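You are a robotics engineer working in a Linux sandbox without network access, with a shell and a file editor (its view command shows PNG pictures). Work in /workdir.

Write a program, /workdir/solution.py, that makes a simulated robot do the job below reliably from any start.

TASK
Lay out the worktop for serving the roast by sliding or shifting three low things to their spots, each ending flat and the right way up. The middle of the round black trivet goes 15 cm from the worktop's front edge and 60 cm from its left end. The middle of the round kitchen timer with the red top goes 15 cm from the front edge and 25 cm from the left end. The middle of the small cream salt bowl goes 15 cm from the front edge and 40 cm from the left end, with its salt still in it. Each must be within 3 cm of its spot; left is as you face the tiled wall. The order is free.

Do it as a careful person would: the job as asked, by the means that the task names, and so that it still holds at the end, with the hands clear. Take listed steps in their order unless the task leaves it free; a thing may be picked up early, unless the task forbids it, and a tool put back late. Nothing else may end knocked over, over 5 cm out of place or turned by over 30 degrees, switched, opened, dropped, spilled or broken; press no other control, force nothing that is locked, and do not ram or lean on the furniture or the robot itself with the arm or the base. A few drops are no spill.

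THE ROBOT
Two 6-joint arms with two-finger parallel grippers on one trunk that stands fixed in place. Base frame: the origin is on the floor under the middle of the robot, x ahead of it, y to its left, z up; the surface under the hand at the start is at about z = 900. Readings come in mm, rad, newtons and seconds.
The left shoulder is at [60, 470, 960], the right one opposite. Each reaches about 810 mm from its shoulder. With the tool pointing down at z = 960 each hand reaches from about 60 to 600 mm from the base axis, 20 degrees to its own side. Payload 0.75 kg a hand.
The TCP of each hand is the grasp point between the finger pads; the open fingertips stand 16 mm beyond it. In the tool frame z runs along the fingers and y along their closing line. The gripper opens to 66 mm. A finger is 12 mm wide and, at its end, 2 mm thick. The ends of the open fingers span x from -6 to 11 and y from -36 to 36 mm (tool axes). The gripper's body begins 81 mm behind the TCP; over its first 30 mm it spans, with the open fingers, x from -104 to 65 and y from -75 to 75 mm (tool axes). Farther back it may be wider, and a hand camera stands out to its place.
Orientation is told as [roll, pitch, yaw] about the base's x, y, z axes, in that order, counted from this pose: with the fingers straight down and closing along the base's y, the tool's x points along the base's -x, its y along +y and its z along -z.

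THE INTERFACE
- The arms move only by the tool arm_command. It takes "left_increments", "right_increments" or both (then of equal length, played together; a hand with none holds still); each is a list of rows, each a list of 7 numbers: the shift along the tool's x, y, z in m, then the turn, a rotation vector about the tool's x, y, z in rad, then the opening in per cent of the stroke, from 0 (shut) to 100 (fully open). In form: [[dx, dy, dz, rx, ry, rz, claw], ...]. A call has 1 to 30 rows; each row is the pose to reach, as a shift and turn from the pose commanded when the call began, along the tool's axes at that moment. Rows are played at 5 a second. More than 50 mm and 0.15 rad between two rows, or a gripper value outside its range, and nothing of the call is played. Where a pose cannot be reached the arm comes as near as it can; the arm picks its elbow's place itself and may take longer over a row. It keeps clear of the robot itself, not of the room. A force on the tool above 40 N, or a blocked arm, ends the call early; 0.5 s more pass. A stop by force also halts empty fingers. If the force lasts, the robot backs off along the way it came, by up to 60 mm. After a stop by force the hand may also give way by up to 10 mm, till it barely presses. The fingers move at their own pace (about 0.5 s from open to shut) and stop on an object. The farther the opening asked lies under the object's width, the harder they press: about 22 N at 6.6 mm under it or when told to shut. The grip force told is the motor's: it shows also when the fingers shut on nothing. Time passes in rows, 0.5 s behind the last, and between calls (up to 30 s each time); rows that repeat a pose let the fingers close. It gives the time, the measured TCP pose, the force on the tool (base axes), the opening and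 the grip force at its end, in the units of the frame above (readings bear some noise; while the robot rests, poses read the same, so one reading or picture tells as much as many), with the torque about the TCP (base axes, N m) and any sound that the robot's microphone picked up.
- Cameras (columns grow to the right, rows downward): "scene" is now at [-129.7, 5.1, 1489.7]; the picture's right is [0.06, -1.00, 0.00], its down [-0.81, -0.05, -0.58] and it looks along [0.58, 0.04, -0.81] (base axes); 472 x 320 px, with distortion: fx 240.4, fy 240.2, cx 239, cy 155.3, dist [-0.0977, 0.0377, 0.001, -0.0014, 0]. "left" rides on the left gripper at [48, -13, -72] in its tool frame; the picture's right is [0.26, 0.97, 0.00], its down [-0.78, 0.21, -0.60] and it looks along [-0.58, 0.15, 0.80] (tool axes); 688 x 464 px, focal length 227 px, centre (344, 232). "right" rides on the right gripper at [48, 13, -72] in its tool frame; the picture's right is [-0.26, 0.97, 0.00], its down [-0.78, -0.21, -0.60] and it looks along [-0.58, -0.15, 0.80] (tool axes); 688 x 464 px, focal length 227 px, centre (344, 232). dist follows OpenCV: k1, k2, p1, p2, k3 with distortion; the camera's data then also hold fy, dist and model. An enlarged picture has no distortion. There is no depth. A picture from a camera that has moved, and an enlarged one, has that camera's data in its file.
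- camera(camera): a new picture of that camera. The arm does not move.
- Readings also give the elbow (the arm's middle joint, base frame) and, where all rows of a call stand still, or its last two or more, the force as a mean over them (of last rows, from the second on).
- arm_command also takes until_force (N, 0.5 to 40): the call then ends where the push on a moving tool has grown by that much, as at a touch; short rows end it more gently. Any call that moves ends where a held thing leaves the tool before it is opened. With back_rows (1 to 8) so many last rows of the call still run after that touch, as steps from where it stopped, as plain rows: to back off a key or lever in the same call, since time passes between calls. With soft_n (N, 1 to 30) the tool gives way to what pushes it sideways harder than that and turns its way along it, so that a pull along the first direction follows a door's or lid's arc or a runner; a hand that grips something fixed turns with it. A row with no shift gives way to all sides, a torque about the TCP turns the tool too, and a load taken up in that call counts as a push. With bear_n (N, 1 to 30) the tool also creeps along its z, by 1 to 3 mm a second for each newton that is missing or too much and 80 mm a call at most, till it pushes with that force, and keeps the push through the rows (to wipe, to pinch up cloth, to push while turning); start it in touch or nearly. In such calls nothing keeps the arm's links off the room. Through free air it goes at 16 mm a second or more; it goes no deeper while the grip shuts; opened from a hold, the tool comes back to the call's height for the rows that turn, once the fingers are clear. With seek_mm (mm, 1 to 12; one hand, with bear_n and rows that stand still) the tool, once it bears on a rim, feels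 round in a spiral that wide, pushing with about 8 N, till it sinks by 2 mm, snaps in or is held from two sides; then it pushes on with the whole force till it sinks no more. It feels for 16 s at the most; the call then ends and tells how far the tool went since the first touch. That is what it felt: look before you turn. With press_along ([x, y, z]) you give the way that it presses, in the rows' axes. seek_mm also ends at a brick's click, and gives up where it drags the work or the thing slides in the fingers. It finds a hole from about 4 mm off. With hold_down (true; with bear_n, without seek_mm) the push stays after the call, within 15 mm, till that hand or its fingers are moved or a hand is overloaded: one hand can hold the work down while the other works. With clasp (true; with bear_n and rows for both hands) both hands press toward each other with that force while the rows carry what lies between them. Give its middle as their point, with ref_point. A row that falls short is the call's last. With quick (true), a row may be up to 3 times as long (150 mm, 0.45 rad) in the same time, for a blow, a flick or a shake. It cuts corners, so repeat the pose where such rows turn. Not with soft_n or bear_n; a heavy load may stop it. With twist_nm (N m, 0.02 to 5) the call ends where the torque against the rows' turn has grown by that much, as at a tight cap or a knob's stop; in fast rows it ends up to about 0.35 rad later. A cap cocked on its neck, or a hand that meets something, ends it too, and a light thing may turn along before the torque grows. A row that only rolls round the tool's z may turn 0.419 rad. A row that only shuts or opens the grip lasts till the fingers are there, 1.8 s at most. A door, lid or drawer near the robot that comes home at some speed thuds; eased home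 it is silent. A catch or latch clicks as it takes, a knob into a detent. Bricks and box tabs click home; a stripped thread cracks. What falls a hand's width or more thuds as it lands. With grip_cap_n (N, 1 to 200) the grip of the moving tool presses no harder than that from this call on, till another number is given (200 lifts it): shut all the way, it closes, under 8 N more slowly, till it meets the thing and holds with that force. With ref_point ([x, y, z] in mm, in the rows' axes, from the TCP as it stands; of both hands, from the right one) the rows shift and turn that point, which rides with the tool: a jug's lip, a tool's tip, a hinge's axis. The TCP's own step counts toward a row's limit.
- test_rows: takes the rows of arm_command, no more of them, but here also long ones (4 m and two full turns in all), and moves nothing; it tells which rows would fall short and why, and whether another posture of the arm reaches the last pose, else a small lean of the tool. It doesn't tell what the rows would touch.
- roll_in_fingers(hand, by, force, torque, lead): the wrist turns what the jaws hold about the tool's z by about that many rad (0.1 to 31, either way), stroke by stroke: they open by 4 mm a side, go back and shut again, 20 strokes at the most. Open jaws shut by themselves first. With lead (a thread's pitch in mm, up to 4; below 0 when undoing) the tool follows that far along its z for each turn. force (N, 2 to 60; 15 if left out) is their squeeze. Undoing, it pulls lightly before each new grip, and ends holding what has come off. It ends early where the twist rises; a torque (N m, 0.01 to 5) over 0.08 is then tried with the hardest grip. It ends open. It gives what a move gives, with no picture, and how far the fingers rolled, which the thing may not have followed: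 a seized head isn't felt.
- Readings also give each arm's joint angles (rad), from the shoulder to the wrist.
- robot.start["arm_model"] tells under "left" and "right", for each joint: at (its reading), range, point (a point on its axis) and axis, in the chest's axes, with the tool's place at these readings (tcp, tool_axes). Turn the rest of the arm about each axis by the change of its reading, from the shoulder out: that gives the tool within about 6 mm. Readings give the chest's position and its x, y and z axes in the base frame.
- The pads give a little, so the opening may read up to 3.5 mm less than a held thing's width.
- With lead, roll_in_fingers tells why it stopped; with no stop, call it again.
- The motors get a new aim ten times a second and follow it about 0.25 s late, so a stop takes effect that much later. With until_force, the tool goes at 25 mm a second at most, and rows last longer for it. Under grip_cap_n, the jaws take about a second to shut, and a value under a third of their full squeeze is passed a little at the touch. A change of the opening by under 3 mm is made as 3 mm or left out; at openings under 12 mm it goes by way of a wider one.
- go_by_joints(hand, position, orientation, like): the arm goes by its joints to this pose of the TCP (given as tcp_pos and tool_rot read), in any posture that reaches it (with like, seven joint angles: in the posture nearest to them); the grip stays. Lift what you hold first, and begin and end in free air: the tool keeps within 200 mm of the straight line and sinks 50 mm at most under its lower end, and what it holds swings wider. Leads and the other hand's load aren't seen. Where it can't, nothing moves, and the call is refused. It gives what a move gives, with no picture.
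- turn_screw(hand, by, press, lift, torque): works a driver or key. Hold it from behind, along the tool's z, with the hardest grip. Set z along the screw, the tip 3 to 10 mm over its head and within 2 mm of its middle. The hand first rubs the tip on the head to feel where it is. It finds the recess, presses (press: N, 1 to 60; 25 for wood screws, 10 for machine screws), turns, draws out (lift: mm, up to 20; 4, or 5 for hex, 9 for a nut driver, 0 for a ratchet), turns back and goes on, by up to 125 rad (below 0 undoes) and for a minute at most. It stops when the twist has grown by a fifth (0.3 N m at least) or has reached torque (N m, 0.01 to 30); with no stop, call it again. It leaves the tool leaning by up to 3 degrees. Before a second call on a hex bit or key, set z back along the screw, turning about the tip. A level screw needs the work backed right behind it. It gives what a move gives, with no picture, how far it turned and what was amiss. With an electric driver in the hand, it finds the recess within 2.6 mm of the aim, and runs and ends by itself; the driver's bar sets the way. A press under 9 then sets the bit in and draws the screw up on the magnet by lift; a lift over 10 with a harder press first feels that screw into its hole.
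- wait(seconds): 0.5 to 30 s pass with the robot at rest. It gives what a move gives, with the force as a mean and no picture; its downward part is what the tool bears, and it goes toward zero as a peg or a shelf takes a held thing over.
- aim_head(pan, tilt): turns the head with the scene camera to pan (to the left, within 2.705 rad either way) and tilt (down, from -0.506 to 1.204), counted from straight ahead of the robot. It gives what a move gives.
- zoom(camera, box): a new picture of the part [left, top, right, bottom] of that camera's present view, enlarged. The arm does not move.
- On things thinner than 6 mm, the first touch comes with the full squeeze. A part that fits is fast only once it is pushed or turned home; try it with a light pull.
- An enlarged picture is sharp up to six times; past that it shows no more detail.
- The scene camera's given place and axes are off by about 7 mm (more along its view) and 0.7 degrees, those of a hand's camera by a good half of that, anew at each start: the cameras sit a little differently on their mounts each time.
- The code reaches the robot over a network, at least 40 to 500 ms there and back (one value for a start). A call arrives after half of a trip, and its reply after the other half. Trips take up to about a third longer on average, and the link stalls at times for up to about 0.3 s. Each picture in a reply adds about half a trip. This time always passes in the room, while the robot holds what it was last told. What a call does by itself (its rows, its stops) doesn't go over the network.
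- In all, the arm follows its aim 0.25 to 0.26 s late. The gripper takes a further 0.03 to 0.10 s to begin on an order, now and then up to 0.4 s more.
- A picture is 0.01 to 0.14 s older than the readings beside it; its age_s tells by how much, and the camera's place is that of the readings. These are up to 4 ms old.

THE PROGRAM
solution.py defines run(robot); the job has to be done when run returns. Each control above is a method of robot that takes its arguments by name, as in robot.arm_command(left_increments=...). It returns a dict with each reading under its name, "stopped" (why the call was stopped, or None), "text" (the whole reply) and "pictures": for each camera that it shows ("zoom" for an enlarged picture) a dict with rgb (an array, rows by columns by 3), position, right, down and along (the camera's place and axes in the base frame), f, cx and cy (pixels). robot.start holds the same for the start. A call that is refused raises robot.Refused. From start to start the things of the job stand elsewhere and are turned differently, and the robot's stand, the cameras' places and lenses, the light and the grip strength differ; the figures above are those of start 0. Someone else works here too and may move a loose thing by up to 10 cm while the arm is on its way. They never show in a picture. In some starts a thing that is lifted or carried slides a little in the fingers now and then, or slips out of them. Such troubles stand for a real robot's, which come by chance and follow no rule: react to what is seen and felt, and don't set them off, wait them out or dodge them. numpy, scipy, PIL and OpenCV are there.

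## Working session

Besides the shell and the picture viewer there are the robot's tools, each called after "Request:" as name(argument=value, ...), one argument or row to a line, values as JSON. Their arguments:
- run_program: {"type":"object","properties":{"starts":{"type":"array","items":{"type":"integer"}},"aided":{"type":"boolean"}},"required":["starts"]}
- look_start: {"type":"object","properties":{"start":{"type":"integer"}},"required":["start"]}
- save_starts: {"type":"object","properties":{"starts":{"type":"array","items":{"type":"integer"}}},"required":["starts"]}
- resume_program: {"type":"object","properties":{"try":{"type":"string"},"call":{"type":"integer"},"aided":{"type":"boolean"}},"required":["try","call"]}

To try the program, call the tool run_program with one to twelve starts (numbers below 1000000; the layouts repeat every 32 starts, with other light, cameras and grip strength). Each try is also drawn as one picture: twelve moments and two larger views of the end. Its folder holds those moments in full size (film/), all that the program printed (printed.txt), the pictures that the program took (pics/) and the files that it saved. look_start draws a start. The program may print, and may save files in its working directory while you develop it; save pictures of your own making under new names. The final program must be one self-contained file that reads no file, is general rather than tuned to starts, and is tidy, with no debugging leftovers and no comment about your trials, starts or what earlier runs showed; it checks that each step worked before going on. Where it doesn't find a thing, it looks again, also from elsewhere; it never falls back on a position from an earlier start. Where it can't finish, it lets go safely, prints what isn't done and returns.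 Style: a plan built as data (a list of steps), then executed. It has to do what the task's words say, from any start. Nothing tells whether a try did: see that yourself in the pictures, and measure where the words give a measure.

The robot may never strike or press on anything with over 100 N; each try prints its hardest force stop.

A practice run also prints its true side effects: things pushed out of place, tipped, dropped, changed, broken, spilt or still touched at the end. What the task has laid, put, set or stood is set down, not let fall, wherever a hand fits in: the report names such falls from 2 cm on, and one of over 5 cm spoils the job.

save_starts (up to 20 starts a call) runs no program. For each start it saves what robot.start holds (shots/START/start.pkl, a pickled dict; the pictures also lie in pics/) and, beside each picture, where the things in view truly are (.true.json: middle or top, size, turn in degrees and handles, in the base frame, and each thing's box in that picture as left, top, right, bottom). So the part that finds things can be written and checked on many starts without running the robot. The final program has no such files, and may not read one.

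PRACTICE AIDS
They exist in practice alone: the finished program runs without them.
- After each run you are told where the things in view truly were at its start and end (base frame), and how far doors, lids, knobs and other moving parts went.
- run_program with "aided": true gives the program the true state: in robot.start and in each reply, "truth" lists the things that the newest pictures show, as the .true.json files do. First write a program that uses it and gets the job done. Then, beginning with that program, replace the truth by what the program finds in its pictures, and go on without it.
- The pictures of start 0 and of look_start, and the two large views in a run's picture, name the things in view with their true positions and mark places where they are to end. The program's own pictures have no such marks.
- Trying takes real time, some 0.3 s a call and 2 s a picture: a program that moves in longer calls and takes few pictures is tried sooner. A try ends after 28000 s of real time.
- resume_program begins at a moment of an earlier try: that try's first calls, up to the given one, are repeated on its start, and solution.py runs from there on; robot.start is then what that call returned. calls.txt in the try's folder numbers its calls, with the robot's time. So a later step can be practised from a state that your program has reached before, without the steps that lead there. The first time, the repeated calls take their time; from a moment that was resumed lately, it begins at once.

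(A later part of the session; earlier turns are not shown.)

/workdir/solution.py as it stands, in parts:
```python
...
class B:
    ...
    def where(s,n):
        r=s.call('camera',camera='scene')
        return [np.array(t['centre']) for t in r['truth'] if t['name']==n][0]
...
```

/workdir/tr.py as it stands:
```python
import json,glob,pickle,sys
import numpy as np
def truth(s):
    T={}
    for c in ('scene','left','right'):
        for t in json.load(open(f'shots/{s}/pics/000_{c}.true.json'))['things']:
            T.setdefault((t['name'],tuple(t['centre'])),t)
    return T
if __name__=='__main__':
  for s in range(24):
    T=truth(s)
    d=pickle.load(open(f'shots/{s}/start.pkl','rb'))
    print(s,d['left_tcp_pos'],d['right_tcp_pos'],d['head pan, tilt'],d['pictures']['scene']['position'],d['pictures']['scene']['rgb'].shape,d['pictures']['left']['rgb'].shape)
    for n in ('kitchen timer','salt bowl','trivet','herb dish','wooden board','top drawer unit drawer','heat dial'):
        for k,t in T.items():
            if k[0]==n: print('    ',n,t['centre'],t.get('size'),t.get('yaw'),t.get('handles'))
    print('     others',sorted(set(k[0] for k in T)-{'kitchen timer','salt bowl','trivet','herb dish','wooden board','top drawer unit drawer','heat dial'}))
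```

View /workdir/pics/v.png

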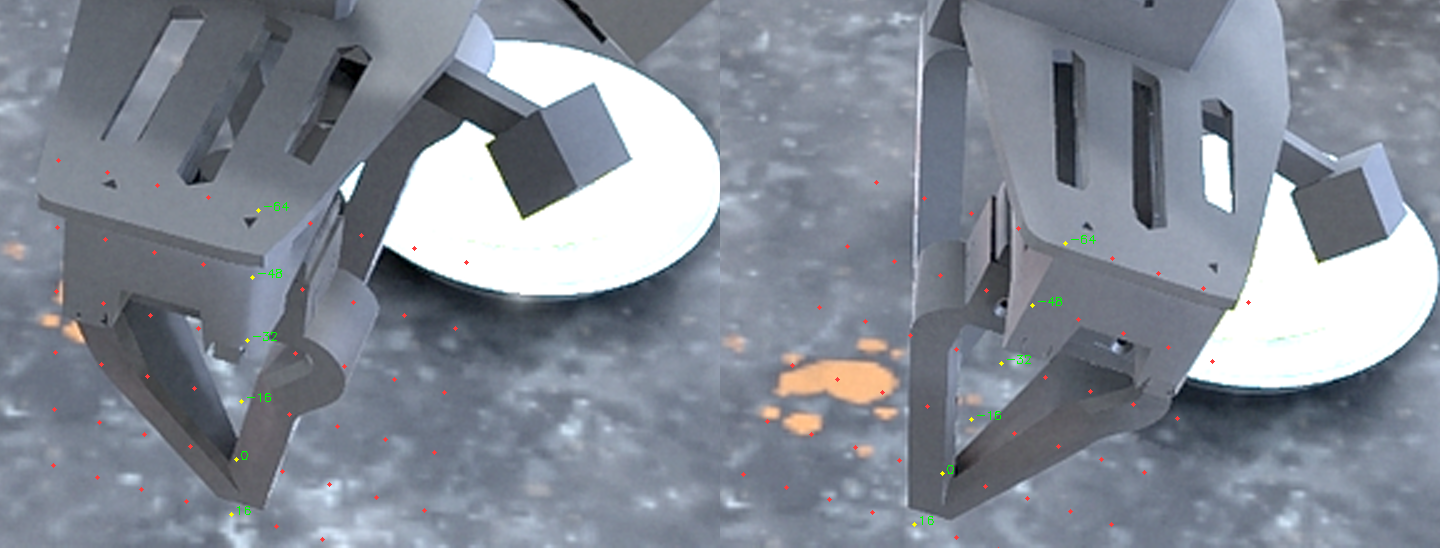

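```bash
cd /workdir; mkdir -p src; cat > src/a_head.py <<'E'
"""Slide the timer, the salt bowl and the trivet to their spots on the worktop.

The head camera measures the worktop's edges and finds the things.  A thing is
pushed in straight strokes, cradled between two spread fingers, and is never
lifted.  Lengths are in mm and angles in degrees, in the robot's base frame.
"""
import itertools
import math
from dataclasses import dataclass

import cv2
import numpy as np
from scipy import ndimage, optimize
from scipy.spatial.transform import Rotation

TOP = 900.0          # height of the worktop
TOLERANCE = 30.0     # what the task allows
CLOSE_ENOUGH = 13.0  # what is aimed for


@dataclass(frozen=True)
class Thing:
    name: str
    radius: float
    height: float
    gap: float      # finger opening that cradles it
    skim: float     # height of the fingertips over the worktop while pushing
    contact: float  # height at which the fingers meet it
    leans: tuple    # forward leans of the fingers, the best first
    rolls: tuple    # sideways leans that still let both fingers meet it
    slews: tuple    # angles between the hand's heading and the stroke


TIMER = Thing("timer", 31.0, 62.0, 42.0, 10.0, 14.0,
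              (27, 35, 43, 20, 10), (0, -8, 8, -16, 16), (0, -12, 12, -24, 24))
BOWL = Thing("salt bowl", 41.5, 41.0, 46.0, 13.0, 39.0,
             (12, 20, 3, 30, 40), (0, -9, 9, -18, 18), (0, -12, 12, -24, 24))
TRIVET = Thing("trivet", 90.0, 18.0, 66.0, 4.0, 14.0,
               (15, 24, 6, 33, -5), (0,), (0, -6, 6, -12, 12))
THINGS = (TIMER, BOWL, TRIVET)

# Where the middles go: (from the front edge, from the left end).
SPOTS = {TIMER: (150.0, 250.0), BOWL: (150.0, 400.0), TRIVET: (150.0, 600.0)}


class Trouble(Exception):
    """A step did not work as planned."""


def unit(v):
    return v / np.linalg.norm(v, axis=-1, keepdims=True)


def heading(degrees):
    a = np.radians(degrees)
    return np.stack([np.cos(a), np.sin(a)], -1)


def bearing(v):
    return np.degrees(np.arctan2(v[..., 1], v[..., 0]))


def wrapped(degrees):
    return (degrees + 180.0) % 360.0 - 180.0


def at_height(xy, z):
    xy = np.asarray(xy, float)
    return np.concatenate([xy, np.broadcast_to(z, xy.shape[:-1])[..., None]], -1)


E
cat > src/c_arm.py <<'E'
# ------------------------------------------------------------------- the arms

TOOL_DOWN = np.diag([-1.0, 1.0, -1.0])
FULL_GAP = 66.0
HOVER = 85.0  # how far over its working height the hand travels
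PARKED = {"left": (260.0, 480.0, 1110.0), "right": (260.0, -520.0, 1110.0)}


def tool_axes(angles):
    """Tool axes (as columns) for rows of (heading, forward lean, sideways lean)."""
    angles = np.asarray(angles, float) * (1, -1, 1)
    return Rotation.from_euler("ZYX", angles, degrees=True).as_matrix() @ TOOL_DOWN


def leading_edges(gap):
    """Tip and root of the edge with which each finger pushes, in tool axes."""
    return np.array([[(-6, s * gap / 2, 16), (-27, s * (gap / 2 + 10), -48)] for s in (-1, 1)])


def hand_outline(gap):
    """Points on the fingers, the gripper's body and its camera, in tool axes."""
    points = []
    for side, k in itertools.product((-1, 1), np.linspace(0, 1, 7)):
        for x, out in itertools.product((-6 - 21 * k, 6 + 32 * k), (0, 3 + 21 * k)):
            points.append((x, side * (gap / 2 + out), 16 - 60 * k))
    points += itertools.product((38, 60), (-25, 0, 25), (-60, -84))
    points += itertools.product((-35, 35), (-76, -38, 0, 38, 76), (-66, -100))
    points += itertools.product((-104, 65), (-30, 30), (-85, -130))
    points += itertools.product((-35, 35), (-35, 35), (-230,))
    return np.array(points, float)


class Arm:
    """One arm: what it can reach, and moves that are checked against the readings."""

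    def __init__(self, body, side):
        self.body, self.side = body, side
        model = body.readings["arm_model"][side]
        joints = np.array(model["point"])
        chest = np.array(body.readings["chest position"])
        self.shoulder = chest + joints[1]
        self.upper = np.linalg.norm(joints[3] - joints[1])
        self.fore = np.linalg.norm(joints[5] - joints[3])
        self.hand = np.linalg.norm(model["tcp"] - joints[5])
        self.bend_limit, self.twist_limit = np.degrees([model["range"][5][1], model["range"][6][1]])
        self.gap = FULL_GAP

    @property
    def tcp(self):
        return np.array(self.body.readings[self.side + "_tcp_pos"])

    @property
    def axes(self):
        turn = Rotation.from_euler("xyz", self.body.readings[self.side + "_tool_rot"])
        return turn.as_matrix() @ TOOL_DOWN

    def reaches(self, tcp, axes):
        """Which of these poses lie well inside the range of the joints."""
        fingers = axes[..., 2]
        span = tcp - self.hand * fingers - self.shoulder
        length = np.linalg.norm(span, axis=-1, keepdims=True)
        along = span / length
        up = unit((0, 0, 1) - along * along[..., 2:])
        ahead = (length ** 2 + self.fore ** 2 - self.upper ** 2) / (2 * length)
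        forearm = unit(along * ahead - up * np.sqrt(np.maximum(self.fore ** 2 - ahead ** 2, 0)))
        bend = np.degrees(np.arccos((forearm * fingers).sum(-1)))
        hinge = unit(np.cross(forearm, fingers))
        twist = np.degrees(np.arccos(np.clip((hinge * axes[..., 1]).sum(-1), -1, 1)))
        swing = np.abs(wrapped(bearing(axes[..., 1]) - 90 - bearing(span)))
        return ((length[..., 0] < self.upper + self.fore - 20)
                & (np.linalg.norm(span[..., :2], axis=-1) > 170)
                & (bend > 20) & (bend < self.bend_limit - 6)
                & (np.maximum(twist, swing) < self.twist_limit - 12))

    def _unwound(self, tcp, axes):
        """The wrist's place and the tool's angles, with the heading the wrist can take."""
        wrist = tcp - self.hand * axes[:, 2]
        angles = Rotation.from_matrix(axes @ TOOL_DOWN).as_euler("ZYX", degrees=True) * (1, -1, 1)
        outward = bearing(wrist - self.shoulder)
        angles[0] = outward + wrapped(angles[0] - outward)
        return np.concatenate([wrist, angles])

    def move(self, tcp, axes, step=30.0, **guard):
        """Go to a pose, with the wrist on a straight line.  Tells why it stopped, if it did."""
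        first, last = self._unwound(self.tcp, self.axes), self._unwound(tcp, axes)
        turn = np.radians(np.abs(last - first)[3:].sum())
        way = max(np.linalg.norm(tcp - self.tcp), np.linalg.norm((last - first)[:3]))
        count = max(1, math.ceil(way / step), math.ceil(turn / 0.12))
        states = np.linspace(first, last, count + 1)[1:]
        for part in np.array_split(states, math.ceil(count / 22)):
            here, frame = self.tcp, self.axes
            rows = []
            for state in part:
                aim = tool_axes(state[3:])
                shift = frame.T @ (state[:3] + self.hand * aim[:, 2] - here) / 1000
                spin = Rotation.from_matrix(frame.T @ aim).as_rotvec()
                rows.append([*shift.tolist(), *spin.tolist(), 100 * self.gap / FULL_GAP])
            reply = self.body.call("arm_command", **{self.side + "_increments": rows}, **guard)
            if reply["stopped"]:
                return reply["stopped"]
        return None

    def go(self, tcp, axes, within=6.0, step=30.0):
        """Go to a pose through free air and correct what the soft joints leave."""
        for _ in range(4):
            stopped = self.move(tcp, axes, step)
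            if stopped:
                raise Trouble(f"the {self.side} arm was stopped: {stopped}")
            if np.linalg.norm(self.tcp - tcp) < within:
                return
        if np.linalg.norm(self.tcp - tcp) > within + 10:
            raise Trouble(f"the {self.side} arm did not get where it was sent")

    def park(self):
        """Rise clear of the things, then leave the head camera's view."""
        home = np.array(PARKED[self.side])
        if self.tcp[2] < TOP + HOVER:
            self.move(at_height(self.tcp[:2], TOP + HOVER + 30), self.axes, step=20.0)
        if np.linalg.norm(self.tcp - home) > 40:
            self.go(home, tool_axes((0, 0, 0)), within=30.0, step=35.0)


E
cat > src/d_plan.py <<'E'
# ------------------------------------------------------------ planning strokes

RUN_UP = 16.0      # gap between fingers and thing when the hand comes down
MIN_CLEAR = 5.0    # least distance that is kept from everything else
GOOD_CLEAR = 25.0  # distance that is kept where there is room
FRONT_STRIP = 275.0  # the back of a worktop holds tall things that may be hard to see
CLUTTER_HEIGHT = 55.0


@dataclass
class Stroke:
    thing: Thing
    arm: Arm
    start: np.ndarray   # the thing's middle before and after
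    end: np.ndarray
    axes: np.ndarray    # the tool's axes
    offset: np.ndarray  # the TCP, from the cradled thing's foot
    cost: float

    @property
    def way(self):
        return unit(self.end - self.start)

    def tcp(self, middle, back=0.0, up=0.0):
        return at_height(middle - back * self.way, TOP + up) + self.offset


def cradle_offsets(thing, axes):
    """Where the TCP is, from the thing's foot, when both fingers touch the thing."""
    edges = np.einsum("nij,fej->nfei", axes, leading_edges(thing.gap))
    tips, roots = edges[:, :, 0], edges[:, :, 1]
    lift = thing.skim + 3 - tips[..., 2].min(1)
    share = (thing.contact - lift[:, None] - tips[..., 2]) / (roots - tips)[..., 2]
    touch = (tips + np.clip(share, 0, 1)[..., None] * (roots - tips))[..., :2]
    chord = touch[:, 1] - touch[:, 0]
    ahead = np.sqrt(thing.radius ** 2 - (chord ** 2).sum(1, keepdims=True) / 4)
    middle = touch.mean(1) + ahead * unit(chord)[:, ::-1] * (1, -1)
    return at_height(-middle, lift)


class Planner:
    """Chooses arm, hand pose and way for pushing one thing past everything else."""

    def __init__(self, arms, worktop, places, thing):
        self.arms, self.worktop, self.thing = arms, worktop, thing
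        self.others = {other: xy for other, xy in places.items() if other is not thing}
        self.start = places[thing]
        self.outline = hand_outline(thing.gap)
        self.styles = np.array(list(itertools.product(thing.slews, thing.leans, thing.rolls)), float)
        rank = np.array([thing.leans.index(lean) for lean in self.styles[:, 1]])
        self.style_cost = (0.25 * np.abs(self.styles[:, 0]) / max(thing.slews)
                           + 0.06 * rank + 0.015 * np.abs(self.styles[:, 2]))

    def clearance(self, points):
        """How far these points are from the other things and from the clutter."""
        xy, height = points[..., :2], points[..., 2] - TOP
        clear = np.maximum(self.worktop.clutter_distance(xy), height - CLUTTER_HEIGHT)
        for other, place in self.others.items():
            beside = np.linalg.norm(xy - place, axis=-1) - other.radius
            clear = np.minimum(clear, np.maximum(beside, height - other.height))
        return clear

    def path_clearance(self, start, end):
        """The room that the pushed thing has, beyond what it lacks where it stands."""
        path = np.linspace(start, end, 25)
        clear = np.minimum(self.clearance(at_height(path, TOP)), self.worktop.inside(path))
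        clear -= self.thing.radius
        allowed = np.minimum(clear[0] - 2 + 0.15 * np.linalg.norm(path - start, axis=1), GOOD_CLEAR)
        return float(np.min(np.where(clear >= allowed, GOOD_CLEAR, clear)))

    def stroke(self, start, end):
        """The best straight stroke between two places, or None."""
        length = np.linalg.norm(end - start)
        room = self.path_clearance(start, end)
        if length < 3 or room < MIN_CLEAR:
            return None
        way = (end - start) / length
        axes = tool_axes(self.styles + (bearing(way), 0, 0))
        offsets = cradle_offsets(self.thing, axes)
        path = at_height(np.linspace(start - RUN_UP * way, end, 2 + int(length / 20)), TOP)
        poses = np.stack([path[0], path[-1], path[0] + (0, 0, HOVER), path[-1] + (0, 0, HOVER)])
        best = None
        for arm in self.arms:
            usable = np.flatnonzero(arm.reaches(poses[:, None] + offsets, axes).all(0))
            if not len(usable):
                continue
            hand = np.einsum("nij,pj->npi", axes[usable], self.outline) + offsets[usable, None]
            swept = hand[:, None] + path[None, :, None]
            clear = np.minimum(self.clearance(swept).min((1, 2)), room)
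            depth = self.worktop.depth(swept[..., :2]).max((1, 2))
            cost = (1 + length / 500 + self.style_cost[usable]
                    + 3 * np.clip(1 - clear / GOOD_CLEAR, 0, 1) ** 2
                    + np.maximum(depth - FRONT_STRIP, 0) / 20)
            cost[clear < MIN_CLEAR] = np.inf
            k = cost.argmin()
            if cost[k] < (best.cost if best else np.inf):
                best = Stroke(self.thing, arm, start, end, axes[usable[k]], offsets[usable[k]], cost[k])
        return best

    def route(self, goal):
        """The best list of one or two strokes to the goal; empty if there is none."""
        direct = self.stroke(self.start, goal)
        best, best_cost = ([direct], direct.cost) if direct else ([], np.inf)
        legs = itertools.product((40, 70, 110, 160, 220), np.arange(0, 360, 15) + bearing(goal - self.start))
        vias = [self.start + reach * heading(angle) for reach, angle in legs]
        for via in sorted(vias, key=lambda p: np.linalg.norm(p - self.start) + np.linalg.norm(p - goal)):
            rest = np.linalg.norm(via - goal)
            if 2 + (np.linalg.norm(via - self.start) + rest) / 500 >= best_cost:
                break
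            first = self.stroke(self.start, via) if rest > 35 else None
            second = self.stroke(via, goal) if first and first.cost + 1 < best_cost else None
            if second and first.cost + second.cost < best_cost:
                best, best_cost = [first, second], first.cost + second.cost
        return best


E
cat > src/x_aided.py <<'E'
import pickle
LOG=[]
NAMES={'kitchen timer':TIMER,'salt bowl':BOWL,'trivet':TRIVET}
class Body:
    def __init__(s,robot):
        s.robot=robot; s.readings=dict(robot.start); s.tag=''; s.true={}; s.scene=robot.start['pictures']['scene']
    def call(s,name,**k):
        r=getattr(s.robot,name)(**k); s.readings.update(r)
        if 'scene' in r.get('pictures',{}): s.scene=r['pictures']['scene']
        for t in r.get('truth',[]):
            s.true[t['name']]=t
        LOG.append(dict(name=name,tag=s.tag,args=k,pics=r.get('pictures',{}),read={a:b for a,b in s.readings.items() if a not in('pictures','truth','arm_model')},true=dict(s.true)))
        return r
class TrueTop:
    def __init__(s,dish): s.front=dish[0]-360; s.left=dish[1]+565
    def depth(s,xy): return xy[...,0]-s.front
    def inside(s,xy): return np.minimum(xy[...,0]-s.front,s.left-xy[...,1])
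    def clutter_distance(s,xy):
        v,u=xy[...,0]-s.front,s.left-xy[...,1]
        return np.minimum(np.hypot(v-360,u-565)-62,np.hypot(np.maximum(270-v,0),np.maximum(u-355,0)))
    def spot(s,t): return np.array([s.front+SPOTS[t][0],s.left-SPOTS[t][1]])
def proj(p,P):
    d=np.array(P,float)-p['position']
    x,y=d@p['right']/(d@p['along']),d@p['down']/(d@p['along'])
    k=p.get('dist',[0]*5); r=x*x+y*y; s=1+k[0]*r+k[1]*r*r
    return p['cx']+p['f']*x*s,p['cy']+p['f']*y*s
def run(robot):
  b=Body(robot); arms=[Arm(b,'left'),Arm(b,'right')]
  def places(): return {t:np.array(b.true[n]['centre'][:2]) for n,t in NAMES.items()}
  def look(tag,zoom=False):
      b.tag=tag; b.call('camera',camera='scene')
      if zoom:
        for t,xy in places().items():
          u,v=proj(b.scene,[*xy,915]); w=48; H,W=b.scene['rgb'].shape[:2]; b.tag=tag+' '+t.name
          b.call('zoom',camera='scene',box=[max(0,int(u-w)),max(0,int(v-w*.68)),min(W,int(u+w)),min(H,int(v+w*.68))])
      return places()
  try:
    for a in arms: a.park()
    look('first'); top=TrueTop(b.true['herb dish']['centre'])
    b.call('aim_head',pan=math.atan2(top.left-430,520),tilt=0.9)
    for it in range(8):
        P=look('survey',it==0)
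        todo=[t for t in THINGS if np.linalg.norm(P[t]-top.spot(t))>CLOSE_ENOUGH]
        if not todo: break
        for t in todo:
            r=Planner(arms,top,P,t).route(top.spot(t))
            if r: break
        else: print('no route'); break
        s=r[0]; a=s.arm; a.gap=t.gap
        ang=np.round(a._unwound(s.tcp(s.start),s.axes)[3:])
        msg=f'{t.name[:5]} {a.side} n{len(r)} {ang} c{s.cost:.1f}'
        def moved(tag):
            Q=look(tag+' '+t.name); b.call('camera',camera=a.side)
            m=[(o.name,Q[o]-P[o]) for o in THINGS if np.linalg.norm(Q[o]-P[o])>6]
            if m: print(msg,'MOVED at',tag,m); a.park()
            return m
        b.tag='go'; a.go(s.tcp(s.start,RUN_UP,HOVER),s.axes)
        if moved('hover'): continue
        b.tag='down'; a.go(s.tcp(s.start,RUN_UP,14),s.axes,within=8,step=15)
        if moved('low'): continue
        b.tag='touch'; st=a.move(s.tcp(s.start,RUN_UP,-t.skim-16),s.axes,step=2.5,until_force=5)
        dz=a.tcp[2]-s.tcp(s.start,0,-t.skim)[2]
        msg+=f' touch{dz:.1f}{"" if st else "?"}'
        dz=float(np.clip(dz,-8,8))
        b.tag='push'; L=np.linalg.norm(s.end-s.start); zs=[]
        for d in [-RUN_UP,-8,0]+list(np.linspace(0,L,2+int(L/25))[1:]):
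            st=a.move(s.tcp(s.start+d*s.way,0,dz),s.axes,step=8); zs.append(round(a.tcp[2]-s.tcp(s.start,0,dz)[2]))
            if st: msg+=' STOP '+st; break
        Q=look('end '+t.name); b.call('camera',camera=a.side)
        e=Q[t]-(a.tcp-s.offset)[:2]
        print(msg,'z',zs[:7],'rel',round(e@s.way),round(e@[-s.way[1],s.way[0]]),'err',Q[t]-s.end)
        b.tag='back'; a.move(s.tcp(s.end,20,8),s.axes,step=10); a.park()
  finally:
    pickle.dump(LOG,open('log.pkl','wb'))
E
cat src/a_head.py src/c_arm.py src/d_plan.py src/x_aided.py > solution.py
cat > plantest.py <<'E'
import pickle,time,numpy as np
from solution import *
from tr import truth
class R: pass
for s in range(24):
    r=R(); r.start=pickle.load(open(f'shots/{s}/start.pkl','rb')); b=Body(r); arms=[Arm(b,'left'),Arm(b,'right')]
    T={k[0]:t for k,t in truth(s).items()}; top=TrueTop(T['herb dish']['centre'])
    P={t:np.array(T[n]['centre'][:2]) for n,t in NAMES.items()}; out=[]; t0=time.time()
    for t in THINGS:
        rt=Planner(arms,top,P,t).route(top.spot(t)); P[t]=top.spot(t)
        out.append('+'.join(f"{x.arm.side[0]}{np.round(x.arm._unwound(x.tcp(x.start),x.axes)[3:]).astype(int).tolist()}{x.cost:.1f}".replace(' ','') for x in rt))
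    print(s,*out,'%.1fs'%(time.time()-t0))
E
python3 plantest.py
```

```text
0 l[49,27,0]1.3 r[73,12,0]1.3 r[96,15,0]1.4 0.0s
1 r[76,35,-8]1.5 r[93,12,-18]1.8 r[88,15,0]1.3 0.0s
2 l[51,20,-16]2.0 r[79,20,-9]2.1 r[99,15,0]1.2 0.0s
3 l[72,27,0]1.2 r[73,40,0]1.5 r[98,15,0]1.3 0.0s
4 l[41,27,-16]1.7 r[83,12,0]1.4 r[74,15,0]1.2 0.0s
5 r[72,35,0]1.2 r[95,12,-18]2.0 r[81,15,0]1.4 0.0s
6 l[93,27,0]1.2 r[85,40,0]1.6 r[87,15,0]1.8 0.0s
7 r[52,43,-8]1.9 r[92,12,0]1.3 r[79,15,0]1.3 0.0s
8 l[85,10,-8]3.3 r[86,40,0]1.7 r[83,15,0]1.4 0.3s
9 l[79,10,0]1.4 r[96,40,0]1.7+l[20,12,0]1.1 r[85,15,0]1.5 0.2s
10 r[73,43,8]1.7 r[89,12,-18]1.9 r[78,15,0]1.6 0.0s
11 l[48,10,-16]2.1 r[77,12,0]1.3 r[91,15,0]1.5 0.0s
12 l[82,10,-16]2.0 r[73,40,0]1.6 r[95,15,0]2.3 0.0s
13 l[54,27,-16]1.6 r[79,12,0]1.3 r[94,15,0]1.4 0.0s
14 r[67,35,0]1.3 r[94,12,-18]2.0 r[84,15,0]1.4 0.0s
15 l[96,10,-16]1.9 r[89,12,-18]1.8 r[78,15,0]1.4 0.0s
16 r[68,35,-8]1.6 r[87,12,0]1.5 r[67,15,0]1.2 0.0s
17 l[108,10,-8]1.6 l[67,12,-18]1.7 r[83,15,0]1.4 0.0s
18 l[120,10,0]1.8 l[67,12,0]1.3 r[89,15,0]1.6 0.0s
19 l[73,27,-8]1.3 r[93,20,0]1.4 r[94,15,0]1.3 0.0s
20 l[66,27,0]1.3 r[83,40,0]1.5 r[85,15,0]1.4 0.0s
21 l[31,27,0]1.2 r[96,40,-18]3.6 r[86,15,0]1.3 0.2s
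22 l[89,10,0]1.5 r[73,40,0]1.5 r[92,15,0]1.3 0.0s
23 l[67,10,-16]2.0 r[93,20,-18]1.8 r[80,15,0]1.5 0.0s
```

Request:
run_program(
  starts=[1,2,3,5,8,10,12,17],
  aided=true,
)

```text
start 1: the program ran to its end; ended at 108 s after 80 calls; force stops 1, the hardest at 41 N; side effects: salt bowl tipped; picture: runs/007_start1/film.png
truly, at the start (base frame, mm): kitchen timer middle [340.0, -12.0, 917.0], turned -33.0 degrees; salt bowl middle [444.0, -127.0, 920.0], turned -26.0 degrees; trivet middle [375.0, -363.0, 909.0], turned -43.0 degrees; dial middle [340.0, -12.0, 948.0], turned to 0.0 degrees (shut 0.0, open 355.0); bay leaf middle [575.0, -165.0, 905.0], turned -86.0 degrees; red potato middle [563.0, 85.0, 939.0], turned -45.0 degrees; herb dish middle [590.0, -165.0, 909.0], turned -90.0 degrees; bay leaf middle [604.0, -165.0, 905.0], turned -95.0 degrees; heat dial middle [536.0, -505.0, 972.0], turned to -60.0 degrees (shut -60.0, open 60.0); red potato middle [578.0, 182.0, 939.0], turned -61.0 degrees; top drawer unit drawer middle [462.0, 62.0, 779.0], slid to 0.0 (shut 0.0, open 475.0); red potato middle [638.0, 90.0, 941.0], turned 16.0 degrees; red potato middle [641.0, 171.0, 936.0], turned -72.0 degrees; wooden board middle [625.0, 215.0, 911.0], turned -87.0 degrees; garlic bulb middle [560.0, 335.0, 948.0], turned -90.0 degrees
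truly, at the end (base frame, mm): kitchen timer middle [380.0, 150.0, 917.0], turned -37.0 degrees; salt bowl middle [387.0, -7.0, 932.0], turned -19.0 degrees; trivet middle [386.0, -206.0, 909.0], turned -47.0 degrees; heat dial middle [536.0, -505.0, 972.0], turned to -60.0 degrees (shut -60.0, open 60.0); timer key middle [545.0, -569.0, 963.0], slid to -0.0 (shut 0.0, open 2.0); clear key middle [545.0, -608.0, 963.0], slid to -0.0 (shut 0.0, open 2.0); garlic bulb middle [560.0, 335.0, 948.0], turned -90.0 degrees; dial middle [380.0, 150.0, 948.0], turned to 0.1 degrees (shut 0.0, open 355.0); slow cooker pot middle [700.0, -550.0, 1036.0], turned -90.0 degrees
truly, parts that move: dial turns from 0 (shut) to 355 (open) degrees: 0 at the start, 0 to 0.1 on the way, 0.1 at the end; heat dial turns from -60 (shut) to 60 (open) degrees: -60 at the start, -60 to -60 on the way, -60 at the end; top drawer unit drawer slides from 0 (shut) to 475 (open) mm: 0 at the start, 0 to 0 on the way, 0 at the end; second drawer unit drawer slides from 0 (shut) to 475 (open) mm: 0 at the start, 0 to 0 on the way, 0 at the end; left pantry cupboard door turns from 0 (shut) to 108 (open) degrees: 0 at the start, 0 to 0 on the way, 0 at the end; timer key slides from 0 (shut) to 2 (open) mm: -0 at the start, -0 to -0 on the way, -0 at the end; clear key slides from 0 (shut) to 2 (open) mm: -0 at the start, -0 to -0 on the way, -0 at the end
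timer right n1 [76. 35. -8.] c1.5 touch7.5 z [-9, 2, 11, 1, -1, -1, 0] rel -1 0 err [ 0. -1.]
salt  right n1 [ 93.  12. -18.] c1.8 touch1.9 z [-5, -3, -1, 8, 10, 10, 10] rel -10 -8 err [14. -5.]
trive right n1 [88. 15.  0.] c1.3 touch2.3 z [-2, -2, 0, 1, 2, 2, 1] rel -4 -6 err [ 6. -6.]

start 2: the program ran to its end; ended at 138 s after 112 calls; force stops 0; side effects: none; picture: runs/007_start2/film.png
truly, at the start (base frame, mm): kitchen timer middle [384.0, 34.0, 917.0], turned -95.0 degrees; salt bowl middle [456.0, -64.0, 920.0], turned 180.0 degrees; trivet middle [445.0, -242.0, 909.0], turned -2.0 degrees; dial middle [384.0, 34.0, 948.0], turned to 0.0 degrees (shut 0.0, open 355.0); red potato middle [613.0, 135.0, 939.0], turned -45.0 degrees; top drawer unit drawer middle [512.0, 112.0, 779.0], slid to 0.0 (shut 0.0, open 475.0); red potato middle [628.0, 232.0, 939.0], turned -61.0 degrees; bay leaf middle [625.0, -115.0, 905.0], turned -86.0 degrees; herb dish middle [640.0, -115.0, 909.0], turned -90.0 degrees; red potato middle [688.0, 140.0, 941.0], turned 16.0 degrees; bay leaf middle [654.0, -115.0, 905.0], turned -95.0 degrees
truly, at the end (base frame, mm): kitchen timer middle [431.0, 207.0, 917.0], turned -83.0 degrees; salt bowl middle [435.0, 50.0, 920.0], turned 158.0 degrees; trivet middle [435.0, -151.0, 909.0], turned -2.0 degrees; heat dial middle [585.0, -455.0, 972.0], turned to -60.0 degrees (shut -60.0, open 60.0); dial middle [431.0, 207.0, 948.0], turned to 0.1 degrees (shut 0.0, open 355.0); timer key middle [595.0, -519.0, 963.0], slid to -0.0 (shut 0.0, open 2.0); clear key middle [595.0, -558.0, 963.0], slid to -0.0 (shut 0.0, open 2.0); garlic bulb middle [610.0, 385.0, 948.0], turned -90.0 degrees
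truly, parts that move: dial turns from 0 (shut) to 355 (open) degrees: 0 at the start, 0 to 0.1 on the way, 0.1 at the end; top drawer unit drawer slides from 0 (shut) to 475 (open) mm: 0 at the start, 0 to 0 on the way, 0 at the end; heat dial turns from -60 (shut) to 60 (open) degrees: -60 at the start, -60 to -60 on the way, -60 at the end; clear key slides from 0 (shut) to 2 (open) mm: -0 at the start, -0 to -0 on the way, -0 at the end; second drawer unit drawer slides from 0 (shut) to 475 (open) mm: 0 at the start, 0 to 0 on the way, 0 at the end; left pantry cupboard door turns from 0 (shut) to 108 (open) degrees: 0 at the start, 0 to 0 on the way, 0 at the end; timer key slides from 0 (shut) to 2 (open) mm: -0 at the start, -0 to -0 on the way, -0 at the end
timer left n1 [ 51.  20. -16.] c2.0 touch28.2 z [8, -14, -9, 1, 1, 2, 1] rel 8 2 err [1. 7.]
salt  right n1 [79. 20. -9.] c2.1 touch2.1 z [-8, -1, 6, 9, 5, -4, -2] rel -2 -18 err [19.  2.]
salt  left n2 [-99.   3.  18.] c1.5 touch2.4 z [-3, 5, 0, 1, 0] rel -10 2 err [ 4.25116859 10.50851669]
salt  right n1 [110.  20. -18.] c1.5 touch2.6 z [-4, 2, 4, 7, 0] rel 0 -4 err [5. 0.]
trive right n1 [99. 15.  0.] c1.2 touch1.8 z [-3, -2, -2, 0, 3, 8, 1] rel -3 -3 err [ 5. -2.]

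start 3: the program ran to its end; ended at 139 s after 118 calls; force stops 1, the hardest at 40 N; side effects: none; picture: runs/007_start3/film.png
truly, at the start (base frame, mm): kitchen timer middle [356.0, 228.0, 917.0], turned -34.0 degrees; salt bowl middle [338.0, 10.0, 920.0], turned 104.0 degrees; trivet middle [402.0, -213.0, 909.0], turned -161.0 degrees; dial middle [356.0, 228.0, 948.0], turned to 0.0 degrees (shut 0.0, open 355.0); red potato middle [563.0, 235.0, 939.0], turned -45.0 degrees; red potato middle [578.0, 332.0, 939.0], turned -61.0 degrees; top drawer unit drawer middle [462.0, 212.0, 779.0], slid to 0.0 (shut 0.0, open 475.0); bay leaf middle [575.0, -15.0, 905.0], turned -86.0 degrees; herb dish middle [590.0, -15.0, 909.0], turned -90.0 degrees; red potato middle [638.0, 240.0, 941.0], turned 16.0 degrees; bay leaf middle [604.0, -15.0, 905.0], turned -95.0 degrees; heat dial middle [536.0, -355.0, 972.0], turned to -60.0 degrees (shut -60.0, open 60.0); red potato middle [641.0, 321.0, 936.0], turned -72.0 degrees; wooden board middle [625.0, 365.0, 911.0], turned -87.0 degrees; garlic bulb middle [560.0, 485.0, 948.0], turned -90.0 degrees; red potato middle [708.0, 240.0, 940.0], turned -11.0 degrees
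truly, at the end (base frame, mm): kitchen timer middle [377.0, 298.0, 917.0], turned -28.0 degrees; salt bowl middle [375.0, 160.0, 920.0], turned 96.0 degrees; trivet middle [381.0, -46.0, 909.0], turned -166.0 degrees; dial middle [377.0, 298.0, 948.0], turned to 0.1 degrees (shut 0.0, open 355.0); clear key middle [545.0, -458.0, 963.0], slid to -0.0 (shut 0.0, open 2.0); timer key middle [545.0, -419.0, 963.0], slid to -0.0 (shut 0.0, open 2.0); garlic bulb middle [560.0, 485.0, 948.0], turned -90.0 degrees; heat dial middle [536.0, -355.0, 972.0], turned to -60.0 degrees (shut -60.0, open 60.0); red potato middle [578.0, 332.0, 939.0], turned -61.0 degrees; red potato middle [563.0, 235.0, 939.0], turned -45.0 degrees; wooden board middle [625.0, 365.0, 911.0], turned -87.0 degrees; carrot middle [630.0, 410.0, 938.0], turned -6.0 degrees; onion middle [680.0, 480.0, 961.0], turned -90.0 degrees; red potato middle [641.0, 321.0, 936.0], turned -72.0 degrees
truly, parts that move: dial turns from 0 (shut) to 355 (open) degrees: 0 at the start, 0 to 0.1 on the way, 0.1 at the end; top drawer unit drawer slides from 0 (shut) to 475 (open) mm: 0 at the start, 0 to 0 on the way, 0 at the end; heat dial turns from -60 (shut) to 60 (open) degrees: -60 at the start, -60 to -60 on the way, -60 at the end; clear key slides from 0 (shut) to 2 (open) mm: -0 at the start, -0 to -0 on the way, -0 at the end; timer key slides from 0 (shut) to 2 (open) mm: -0 at the start, -0 to -0 on the way, -0 at the end; second drawer unit drawer slides from 0 (shut) to 475 (open) mm: 0 at the start, 0 to 0 on the way, 0 at the end; left pantry cupboard door turns from 0 (shut) to 108 (open) degrees: 0 at the start, 0 to 0 on the way, 0 at the end
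timer left n1 [72. 27.  0.] c1.2 touch6.9 z [-5, -4, 0, 1, 0, 0, 0] rel -3 3 err [-4. -2.]
salt  right n1 [73. 40.  0.] c1.5 MOVED at low [('salt bowl', array([-1., 27.]))]
salt  right n1 [69. 40.  0.] c1.5 MOVED at low [('salt bowl', array([ 2., -6.]))]
salt  right n1 [71. 40.  0.] c1.5 touch11.3 z [-10, -1, 14, 2, -1, -1, 0] rel 7 8 err [-5. 10.]
trive right n1 [98. 15. -0.] c1.3 touch4.2 STOP stopped in row 4 (right hand): the force on the tool passed its limit at 40 N (the readings are from after the stop); the commanded pose is now the measured one z [-4, -4, -2, 3, 10, 10, 10] rel -5 -9 err [ 16. -28.]
trive right n1 [108.  -5.  -0.] c1.9 touch-0.8 z [4, 3, 0, -1, -1] rel 2 -3 err [2. 3.]

start 5: the program ran to its end; ended at 200 s after 118 calls; force stops 0; side effects: none; picture: runs/007_start5/film.png
truly, at the start (base frame, mm): kitchen timer middle [405.0, 25.0, 917.0], turned -83.0 degrees; salt bowl middle [494.0, -166.0, 920.0], turned 71.0 degrees; trivet middle [397.0, -451.0, 909.0], turned -98.0 degrees; dial middle [405.0, 25.0, 948.0], turned to 0.0 degrees (shut 0.0, open 355.0); red potato middle [613.0, 35.0, 939.0], turned -45.0 degrees; red potato middle [628.0, 132.0, 939.0], turned -61.0 degrees; top drawer unit drawer middle [512.0, 12.0, 779.0], slid to 0.0 (shut 0.0, open 475.0); bay leaf middle [625.0, -215.0, 905.0], turned -86.0 degrees; red potato middle [688.0, 40.0, 941.0], turned 16.0 degrees; herb dish middle [640.0, -215.0, 909.0], turned -90.0 degrees; garlic bulb middle [610.0, 285.0, 948.0], turned -90.0 degrees; red potato middle [691.0, 121.0, 936.0], turned -72.0 degrees; bay leaf middle [654.0, -215.0, 905.0], turned -95.0 degrees; wooden board middle [675.0, 165.0, 911.0], turned -87.0 degrees
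truly, at the end (base frame, mm): kitchen timer middle [429.0, 100.0, 917.0], turned -87.0 degrees; salt bowl middle [432.0, -44.0, 920.0], turned 54.0 degrees; trivet middle [427.0, -252.0, 909.0], turned -97.0 degrees; heat dial middle [585.0, -555.0, 972.0], turned to -60.0 degrees (shut -60.0, open 60.0); timer key middle [595.0, -619.0, 963.0], slid to -0.0 (shut 0.0, open 2.0); clear key middle [595.0, -658.0, 963.0], slid to -0.0 (shut 0.0, open 2.0); garlic bulb middle [610.0, 285.0, 948.0], turned -90.0 degrees; dial middle [429.0, 100.0, 948.0], turned to 0.0 degrees (shut 0.0, open 355.0)
truly, parts that move: dial turns from 0 (shut) to 355 (open) degrees: 0 at the start, 0 to 0.1 on the way, 0 at the end; top drawer unit drawer slides from 0 (shut) to 475 (open) mm: 0 at the start, 0 to 0 on the way, 0 at the end; clear key slides from 0 (shut) to 2 (open) mm: -0 at the start, -0 to -0 on the way, -0 at the end; heat dial turns from -60 (shut) to 60 (open) degrees: -60 at the start, -60 to -60 on the way, -60 at the end; second drawer unit drawer slides from 0 (shut) to 475 (open) mm: 0 at the start, 0 to 0 on the way, 0 at the end; left pantry cupboard door turns from 0 (shut) to 108 (open) degrees: 0 at the start, 0 to 0 on the way, 0 at the end; timer key slides from 0 (shut) to 2 (open) mm: -0 at the start, -0 to -0 on the way, -0 at the end
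timer right n1 [72. 35.  0.] c1.2 touch1.5 z [-10, -3, 17, 3, -1, 0, 0] rel -1 1 err [-1.  0.]
salt  right n1 [ 95.  12. -18.] c2.0 touch-1.3 z [-4, -1, 0, -2, 0, 8, 9] rel -6 -2 err [11. -5.]
salt  right n2 [127.  12.  -9.] c1.3 touch5.6 z [2, 4, 4, -3, -3] rel -2 0 err [ 2.37026409 -1.03165494]
salt  left n1 [-55.  20.  18.] c1.4 touch2.8 z [-5, 4, 5, 1, 0] rel -5 4 err [1. 7.]
trive right n1 [81. 15.  0.] c1.4 touch2.7 z [-1, -1, -3, -1, 1, 0, 1] rel -3 3 err [-4. -3.]

start 8: the program ran to its end; ended at 115 s after 101 calls; force stops 0; side effects: none; picture: runs/007_start8/film.png
truly, at the start (base frame, mm): kitchen timer middle [403.0, 119.0, 917.0], turned 107.0 degrees; salt bowl middle [401.0, -1.0, 920.0], turned -171.0 degrees; trivet middle [355.0, -268.0, 909.0], turned -99.0 degrees; dial middle [403.0, 119.0, 948.0], turned to 0.0 degrees (shut 0.0, open 355.0); red potato middle [563.0, 235.0, 939.0], turned -45.0 degrees; bay leaf middle [575.0, -15.0, 905.0], turned -86.0 degrees; herb dish middle [590.0, -15.0, 909.0], turned -90.0 degrees; top drawer unit drawer middle [462.0, 212.0, 779.0], slid to 0.0 (shut 0.0, open 475.0); heat dial middle [535.0, -355.0, 972.0], turned to -60.0 degrees (shut -60.0, open 60.0); bay leaf middle [604.0, -15.0, 905.0], turned -95.0 degrees; red potato middle [578.0, 332.0, 939.0], turned -61.0 degrees; red potato middle [638.0, 240.0, 941.0], turned 16.0 degrees; timer key middle [545.0, -419.0, 963.0], slid to -0.0 (shut 0.0, open 2.0)
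truly, at the end (base frame, mm): kitchen timer middle [373.0, 299.0, 917.0], turned 161.0 degrees; salt bowl middle [377.0, 157.0, 920.0], turned -169.0 degrees; trivet middle [380.0, -50.0, 909.0], turned -117.0 degrees; dial middle [373.0, 299.0, 948.0], turned to 0.0 degrees (shut 0.0, open 355.0); clear key middle [545.0, -458.0, 963.0], slid to -0.0 (shut 0.0, open 2.0); timer key middle [545.0, -419.0, 963.0], slid to -0.0 (shut 0.0, open 2.0); garlic bulb middle [560.0, 485.0, 948.0], turned -90.0 degrees; heat dial middle [535.0, -355.0, 972.0], turned to -60.0 degrees (shut -60.0, open 60.0); red potato middle [578.0, 332.0, 939.0], turned -61.0 degrees; red potato middle [563.0, 235.0, 939.0], turned -45.0 degrees; wooden board middle [625.0, 365.0, 911.0], turned -87.0 degrees; carrot middle [630.0, 410.0, 938.0], turned -6.0 degrees
truly, parts that move: dial turns from 0 (shut) to 355 (open) degrees: 0 at the start, 0 to 0.6 on the way, 0 at the end; top drawer unit drawer slides from 0 (shut) to 475 (open) mm: 0 at the start, 0 to 0 on the way, 0 at the end; heat dial turns from -60 (shut) to 60 (open) degrees: -60 at the start, -60 to -60 on the way, -60 at the end; timer key slides from 0 (shut) to 2 (open) mm: -0 at the start, -0 to -0 on the way, -0 at the end; clear key slides from 0 (shut) to 2 (open) mm: -0 at the start, -0 to -0 on the way, -0 at the end; second drawer unit drawer slides from 0 (shut) to 475 (open) mm: 0 at the start, 0 to 0 on the way, 0 at the end; right pantry cupboard door turns from 0 (shut) to 108 (open) degrees: 0 at the start, 0 to 0 on the way, 0 at the end; left pantry cupboard door turns from 0 (shut) to 108 (open) degrees: 0 at the start, 0 to 0 on the way, 0 at the end
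timer left n1 [85. 10. -8.] c3.3 touch0.1 z [-3, -9, 0, 3, 0, 0, 2] rel 0 6 err [-7. -1.]
salt  right n1 [86. 40.  0.] c1.7 touch21.7 z [-3, -2, 8, 1, -1, 1, 0] rel 7 2 err [-3.  7.]
trive right n1 [83. 15.  0.] c1.4 MOVED at low [('trivet', array([ 29., -74.]))]
trive right n1 [92. 15.  0.] c1.6 touch2.5 z [-1, 0, -1, -3, -2, 0, 4] rel -2 1 err [0. 0.]

start 10: the program ran to its end; ended at 150 s after 120 calls; force stops 0; side effects: none; picture: runs/007_start10/film.png
truly, at the start (base frame, mm): kitchen timer middle [311.0, -71.0, 917.0], turned -5.0 degrees; salt bowl middle [446.0, -156.0, 920.0], turned -18.0 degrees; trivet middle [322.0, -472.0, 909.0], turned 179.0 degrees; dial middle [311.0, -71.0, 948.0], turned to 0.0 degrees (shut 0.0, open 355.0); red potato middle [563.0, 85.0, 939.0], turned -45.0 degrees; bay leaf middle [575.0, -165.0, 905.0], turned -86.0 degrees; herb dish middle [590.0, -165.0, 909.0], turned -90.0 degrees; red potato middle [578.0, 182.0, 939.0], turned -61.0 degrees; bay leaf middle [604.0, -165.0, 905.0], turned -95.0 degrees; top drawer unit drawer middle [462.0, 62.0, 779.0], slid to 0.0 (shut 0.0, open 475.0); red potato middle [638.0, 90.0, 941.0], turned 16.0 degrees; red potato middle [641.0, 171.0, 936.0], turned -72.0 degrees; wooden board middle [625.0, 215.0, 911.0], turned -87.0 degrees; beef roast middle [699.0, -525.0, 1026.0], turned -91.0 degrees; garlic bulb middle [560.0, 335.0, 948.0], turned -90.0 degrees; slow cooker pot middle [700.0, -550.0, 1036.0], turned -90.0 degrees
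truly, at the end (base frame, mm): kitchen timer middle [369.0, 156.0, 917.0], turned -8.0 degrees; salt bowl middle [379.0, 1.0, 920.0], turned -27.0 degrees; trivet middle [372.0, -205.0, 909.0], turned -173.0 degrees; heat dial middle [535.0, -505.0, 972.0], turned to -60.0 degrees (shut -60.0, open 60.0); timer key middle [545.0, -569.0, 963.0], slid to -0.0 (shut 0.0, open 2.0); clear key middle [545.0, -608.0, 963.0], slid to -0.0 (shut 0.0, open 2.0); garlic bulb middle [560.0, 335.0, 948.0], turned -90.0 degrees; dial middle [369.0, 156.0, 948.0], turned to 0.1 degrees (shut 0.0, open 355.0); slow cooker pot middle [700.0, -550.0, 1036.0], turned -90.0 degrees
truly, parts that move: dial turns from 0 (shut) to 355 (open) degrees: 0 at the start, 0 to 0.2 on the way, 0.1 at the end; top drawer unit drawer slides from 0 (shut) to 475 (open) mm: 0 at the start, 0 to 0 on the way, 0 at the end; heat dial turns from -60 (shut) to 60 (open) degrees: -60 at the start, -60 to -60 on the way, -60 at the end; second drawer unit drawer slides from 0 (shut) to 475 (open) mm: 0 at the start, 0 to 0 on the way, 0 at the end; timer key slides from 0 (shut) to 2 (open) mm: -0 at the start, -0 to -0 on the way, -0 at the end; clear key slides from 0 (shut) to 2 (open) mm: -0 at the start, -0 to -0 on the way, -0 at the end; right pantry cupboard door turns from 0 (shut) to 108 (open) degrees: 0 at the start, 0 to 0 on the way, 0 at the end; left pantry cupboard door turns from 0 (shut) to 108 (open) degrees: 0 at the start, 0 to 0 on the way, 0 at the end
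timer right n1 [73. 43.  8.] c1.7 touch11.9 z [-6, 0, 8, 1, 0, 0, -1] rel 2 13 err [-11.   6.]
salt  right n1 [ 89.  12. -18.] c1.9 touch0.8 z [-10, -4, 1, 7, 10, 0, -1] rel -73 -8 err [ 36. -64.]
salt  right n1 [95. 12.  0.] c1.5 touch4.6 z [-6, -2, 0, 7, 6, 4] rel 0 3 err [-1. -2.]
trive right n1 [78. 15.  0.] c1.6 MOVED at low [('trivet', array([92.,  0.]))]
trive right n1 [91. 15.  0.] c1.7 touch12.1 z [0, -2, -3, 0, 0, 0, 0] rel -5 10 err [-8. -6.]

start 12: the program ran to its end; ended at 157 s after 103 calls; force stops 0; side effects: none; picture: runs/007_start12/film.png
truly, at the start (base frame, mm): kitchen timer middle [462.0, 140.0, 917.0], turned 125.0 degrees; salt bowl middle [418.0, -29.0, 920.0], turned 36.0 degrees; trivet middle [477.0, -257.0, 909.0], turned 6.0 degrees; dial middle [462.0, 140.0, 948.0], turned to 0.0 degrees (shut 0.0, open 355.0); red potato middle [613.0, 185.0, 939.0], turned -45.0 degrees; bay leaf middle [625.0, -65.0, 905.0], turned -86.0 degrees; top drawer unit drawer middle [512.0, 162.0, 779.0], slid to 0.0 (shut 0.0, open 475.0); herb dish middle [640.0, -65.0, 909.0], turned -90.0 degrees; bay leaf middle [654.0, -65.0, 905.0], turned -95.0 degrees; red potato middle [628.0, 282.0, 939.0], turned -61.0 degrees
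truly, at the end (base frame, mm): kitchen timer middle [430.0, 245.0, 917.0], turned 131.0 degrees; salt bowl middle [436.0, 92.0, 920.0], turned 33.0 degrees; trivet middle [430.0, -104.0, 909.0], turned 5.0 degrees; dial middle [430.0, 245.0, 948.0], turned to 0.0 degrees (shut 0.0, open 355.0); clear key middle [595.0, -508.0, 963.0], slid to -0.0 (shut 0.0, open 2.0); timer key middle [595.0, -469.0, 963.0], slid to -0.0 (shut 0.0, open 2.0); heat dial middle [586.0, -405.0, 972.0], turned to -60.0 degrees (shut -60.0, open 60.0); garlic bulb middle [610.0, 435.0, 948.0], turned -90.0 degrees
truly, parts that move: dial turns from 0 (shut) to 355 (open) degrees: 0 at the start, 0 to 0.3 on the way, 0 at the end; top drawer unit drawer slides from 0 (shut) to 475 (open) mm: 0 at the start, 0 to 0 on the way, 0 at the end; heat dial turns from -60 (shut) to 60 (open) degrees: -60 at the start, -60 to -60 on the way, -60 at the end; second drawer unit drawer slides from 0 (shut) to 475 (open) mm: 0 at the start, 0 to 0 on the way, 0 at the end; left pantry cupboard door turns from 0 (shut) to 108 (open) degrees: 0 at the start, 0 to 0 on the way, 0 at the end; clear key slides from 0 (shut) to 2 (open) mm: -0 at the start, -0 to -0 on the way, -0 at the end; timer key slides from 0 (shut) to 2 (open) mm: -0 at the start, -0 to -0 on the way, -0 at the end
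timer left n1 [ 82.  10. -16.] c2.0 touch-3.0 z [-2, -10, -2, 2, 1, 1, 1] rel -5 2 err [ 0. -6.]
salt  right n1 [73. 40.  0.] c1.6 MOVED at low [('salt bowl', array([11., 10.]))]
salt  right n1 [78. 30. -9.] c1.7 touch6.5 z [-10, 0, 10, 5, 5, 5, 5] rel 1 -3 err [-2.  1.]
salt  left n1 [-43.  12.   9.] c1.4 touch-1.2 z [-4, 6, 4, 4] rel 3 -3 err [ 1. -3.]
trive right n1 [95. 15.  0.] c2.3 touch1.8 z [-2, 0, -3, -4, -2, 3, 5] rel -4 2 err [ 0. -5.]

start 17: the program ran to its end; ended at 102 s after 74 calls; force stops 0; side effects: none; picture: runs/007_start17/film.png
truly, at the start (base frame, mm): kitchen timer middle [460.0, 256.0, 917.0], turned 44.0 degrees; salt bowl middle [431.0, 87.0, 920.0], turned 70.0 degrees; trivet middle [406.0, -190.0, 909.0], turned -15.0 degrees; dial middle [460.0, 256.0, 948.0], turned to 0.0 degrees (shut 0.0, open 355.0); red potato middle [613.0, 285.0, 939.0], turned -45.0 degrees; top drawer unit drawer middle [512.0, 262.0, 779.0], slid to 0.0 (shut 0.0, open 475.0); bay leaf middle [625.0, 35.0, 905.0], turned -86.0 degrees; red potato middle [628.0, 382.0, 939.0], turned -61.0 degrees; herb dish middle [640.0, 35.0, 909.0], turned -90.0 degrees; heat dial middle [586.0, -305.0, 972.0], turned to -60.0 degrees (shut -60.0, open 60.0); red potato middle [688.0, 290.0, 941.0], turned 16.0 degrees; bay leaf middle [654.0, 35.0, 905.0], turned -95.0 degrees
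truly, at the end (base frame, mm): kitchen timer middle [426.0, 348.0, 917.0], turned 67.0 degrees; salt bowl middle [428.0, 193.0, 920.0], turned 87.0 degrees; trivet middle [433.0, -2.0, 909.0], turned -18.0 degrees; dial middle [426.0, 348.0, 948.0], turned to 0.0 degrees (shut 0.0, open 355.0); clear key middle [595.0, -408.0, 963.0], slid to -0.0 (shut 0.0, open 2.0); garlic bulb middle [610.0, 535.0, 948.0], turned -90.0 degrees; timer key middle [595.0, -369.0, 963.0], slid to -0.0 (shut 0.0, open 2.0); heat dial middle [586.0, -305.0, 972.0], turned to -60.0 degrees (shut -60.0, open 60.0); red potato middle [628.0, 382.0, 939.0], turned -61.0 degrees; red potato middle [613.0, 285.0, 939.0], turned -45.0 degrees
truly, parts that move: dial turns from 0 (shut) to 355 (open) degrees: 0 at the start, 0 to 0.1 on the way, 0 at the end; top drawer unit drawer slides from 0 (shut) to 475 (open) mm: 0 at the start, 0 to 0 on the way, 0 at the end; heat dial turns from -60 (shut) to 60 (open) degrees: -60 at the start, -60 to -60 on the way, -60 at the end; second drawer unit drawer slides from 0 (shut) to 475 (open) mm: 0 at the start, 0 to 0 on the way, 0 at the end; left pantry cupboard door turns from 0 (shut) to 108 (open) degrees: 0 at the start, 0 to 0 on the way, 0 at the end; clear key slides from 0 (shut) to 2 (open) mm: -0 at the start, -0 to -0 on the way, -0 at the end; timer key slides from 0 (shut) to 2 (open) mm: -0 at the start, -0 to -0 on the way, -0 at the end
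timer left n1 [108.  10.  -8.] c1.6 touch0.6 z [-2, -9, 0, 3, 1, 1, 1] rel -2 5 err [-4. -2.]
salt  left n1 [ 67.  12. -18.] c1.7 touch2.3 z [-6, -7, 1, 2, 1, 0, 1] rel -7 2 err [-2. -7.]
trive right n1 [83. 15. -0.] c1.4 touch-1.3 z [-3, 3, 3, 0, 0, 0, 0] rel -2 -4 err [ 4. -3.]
```

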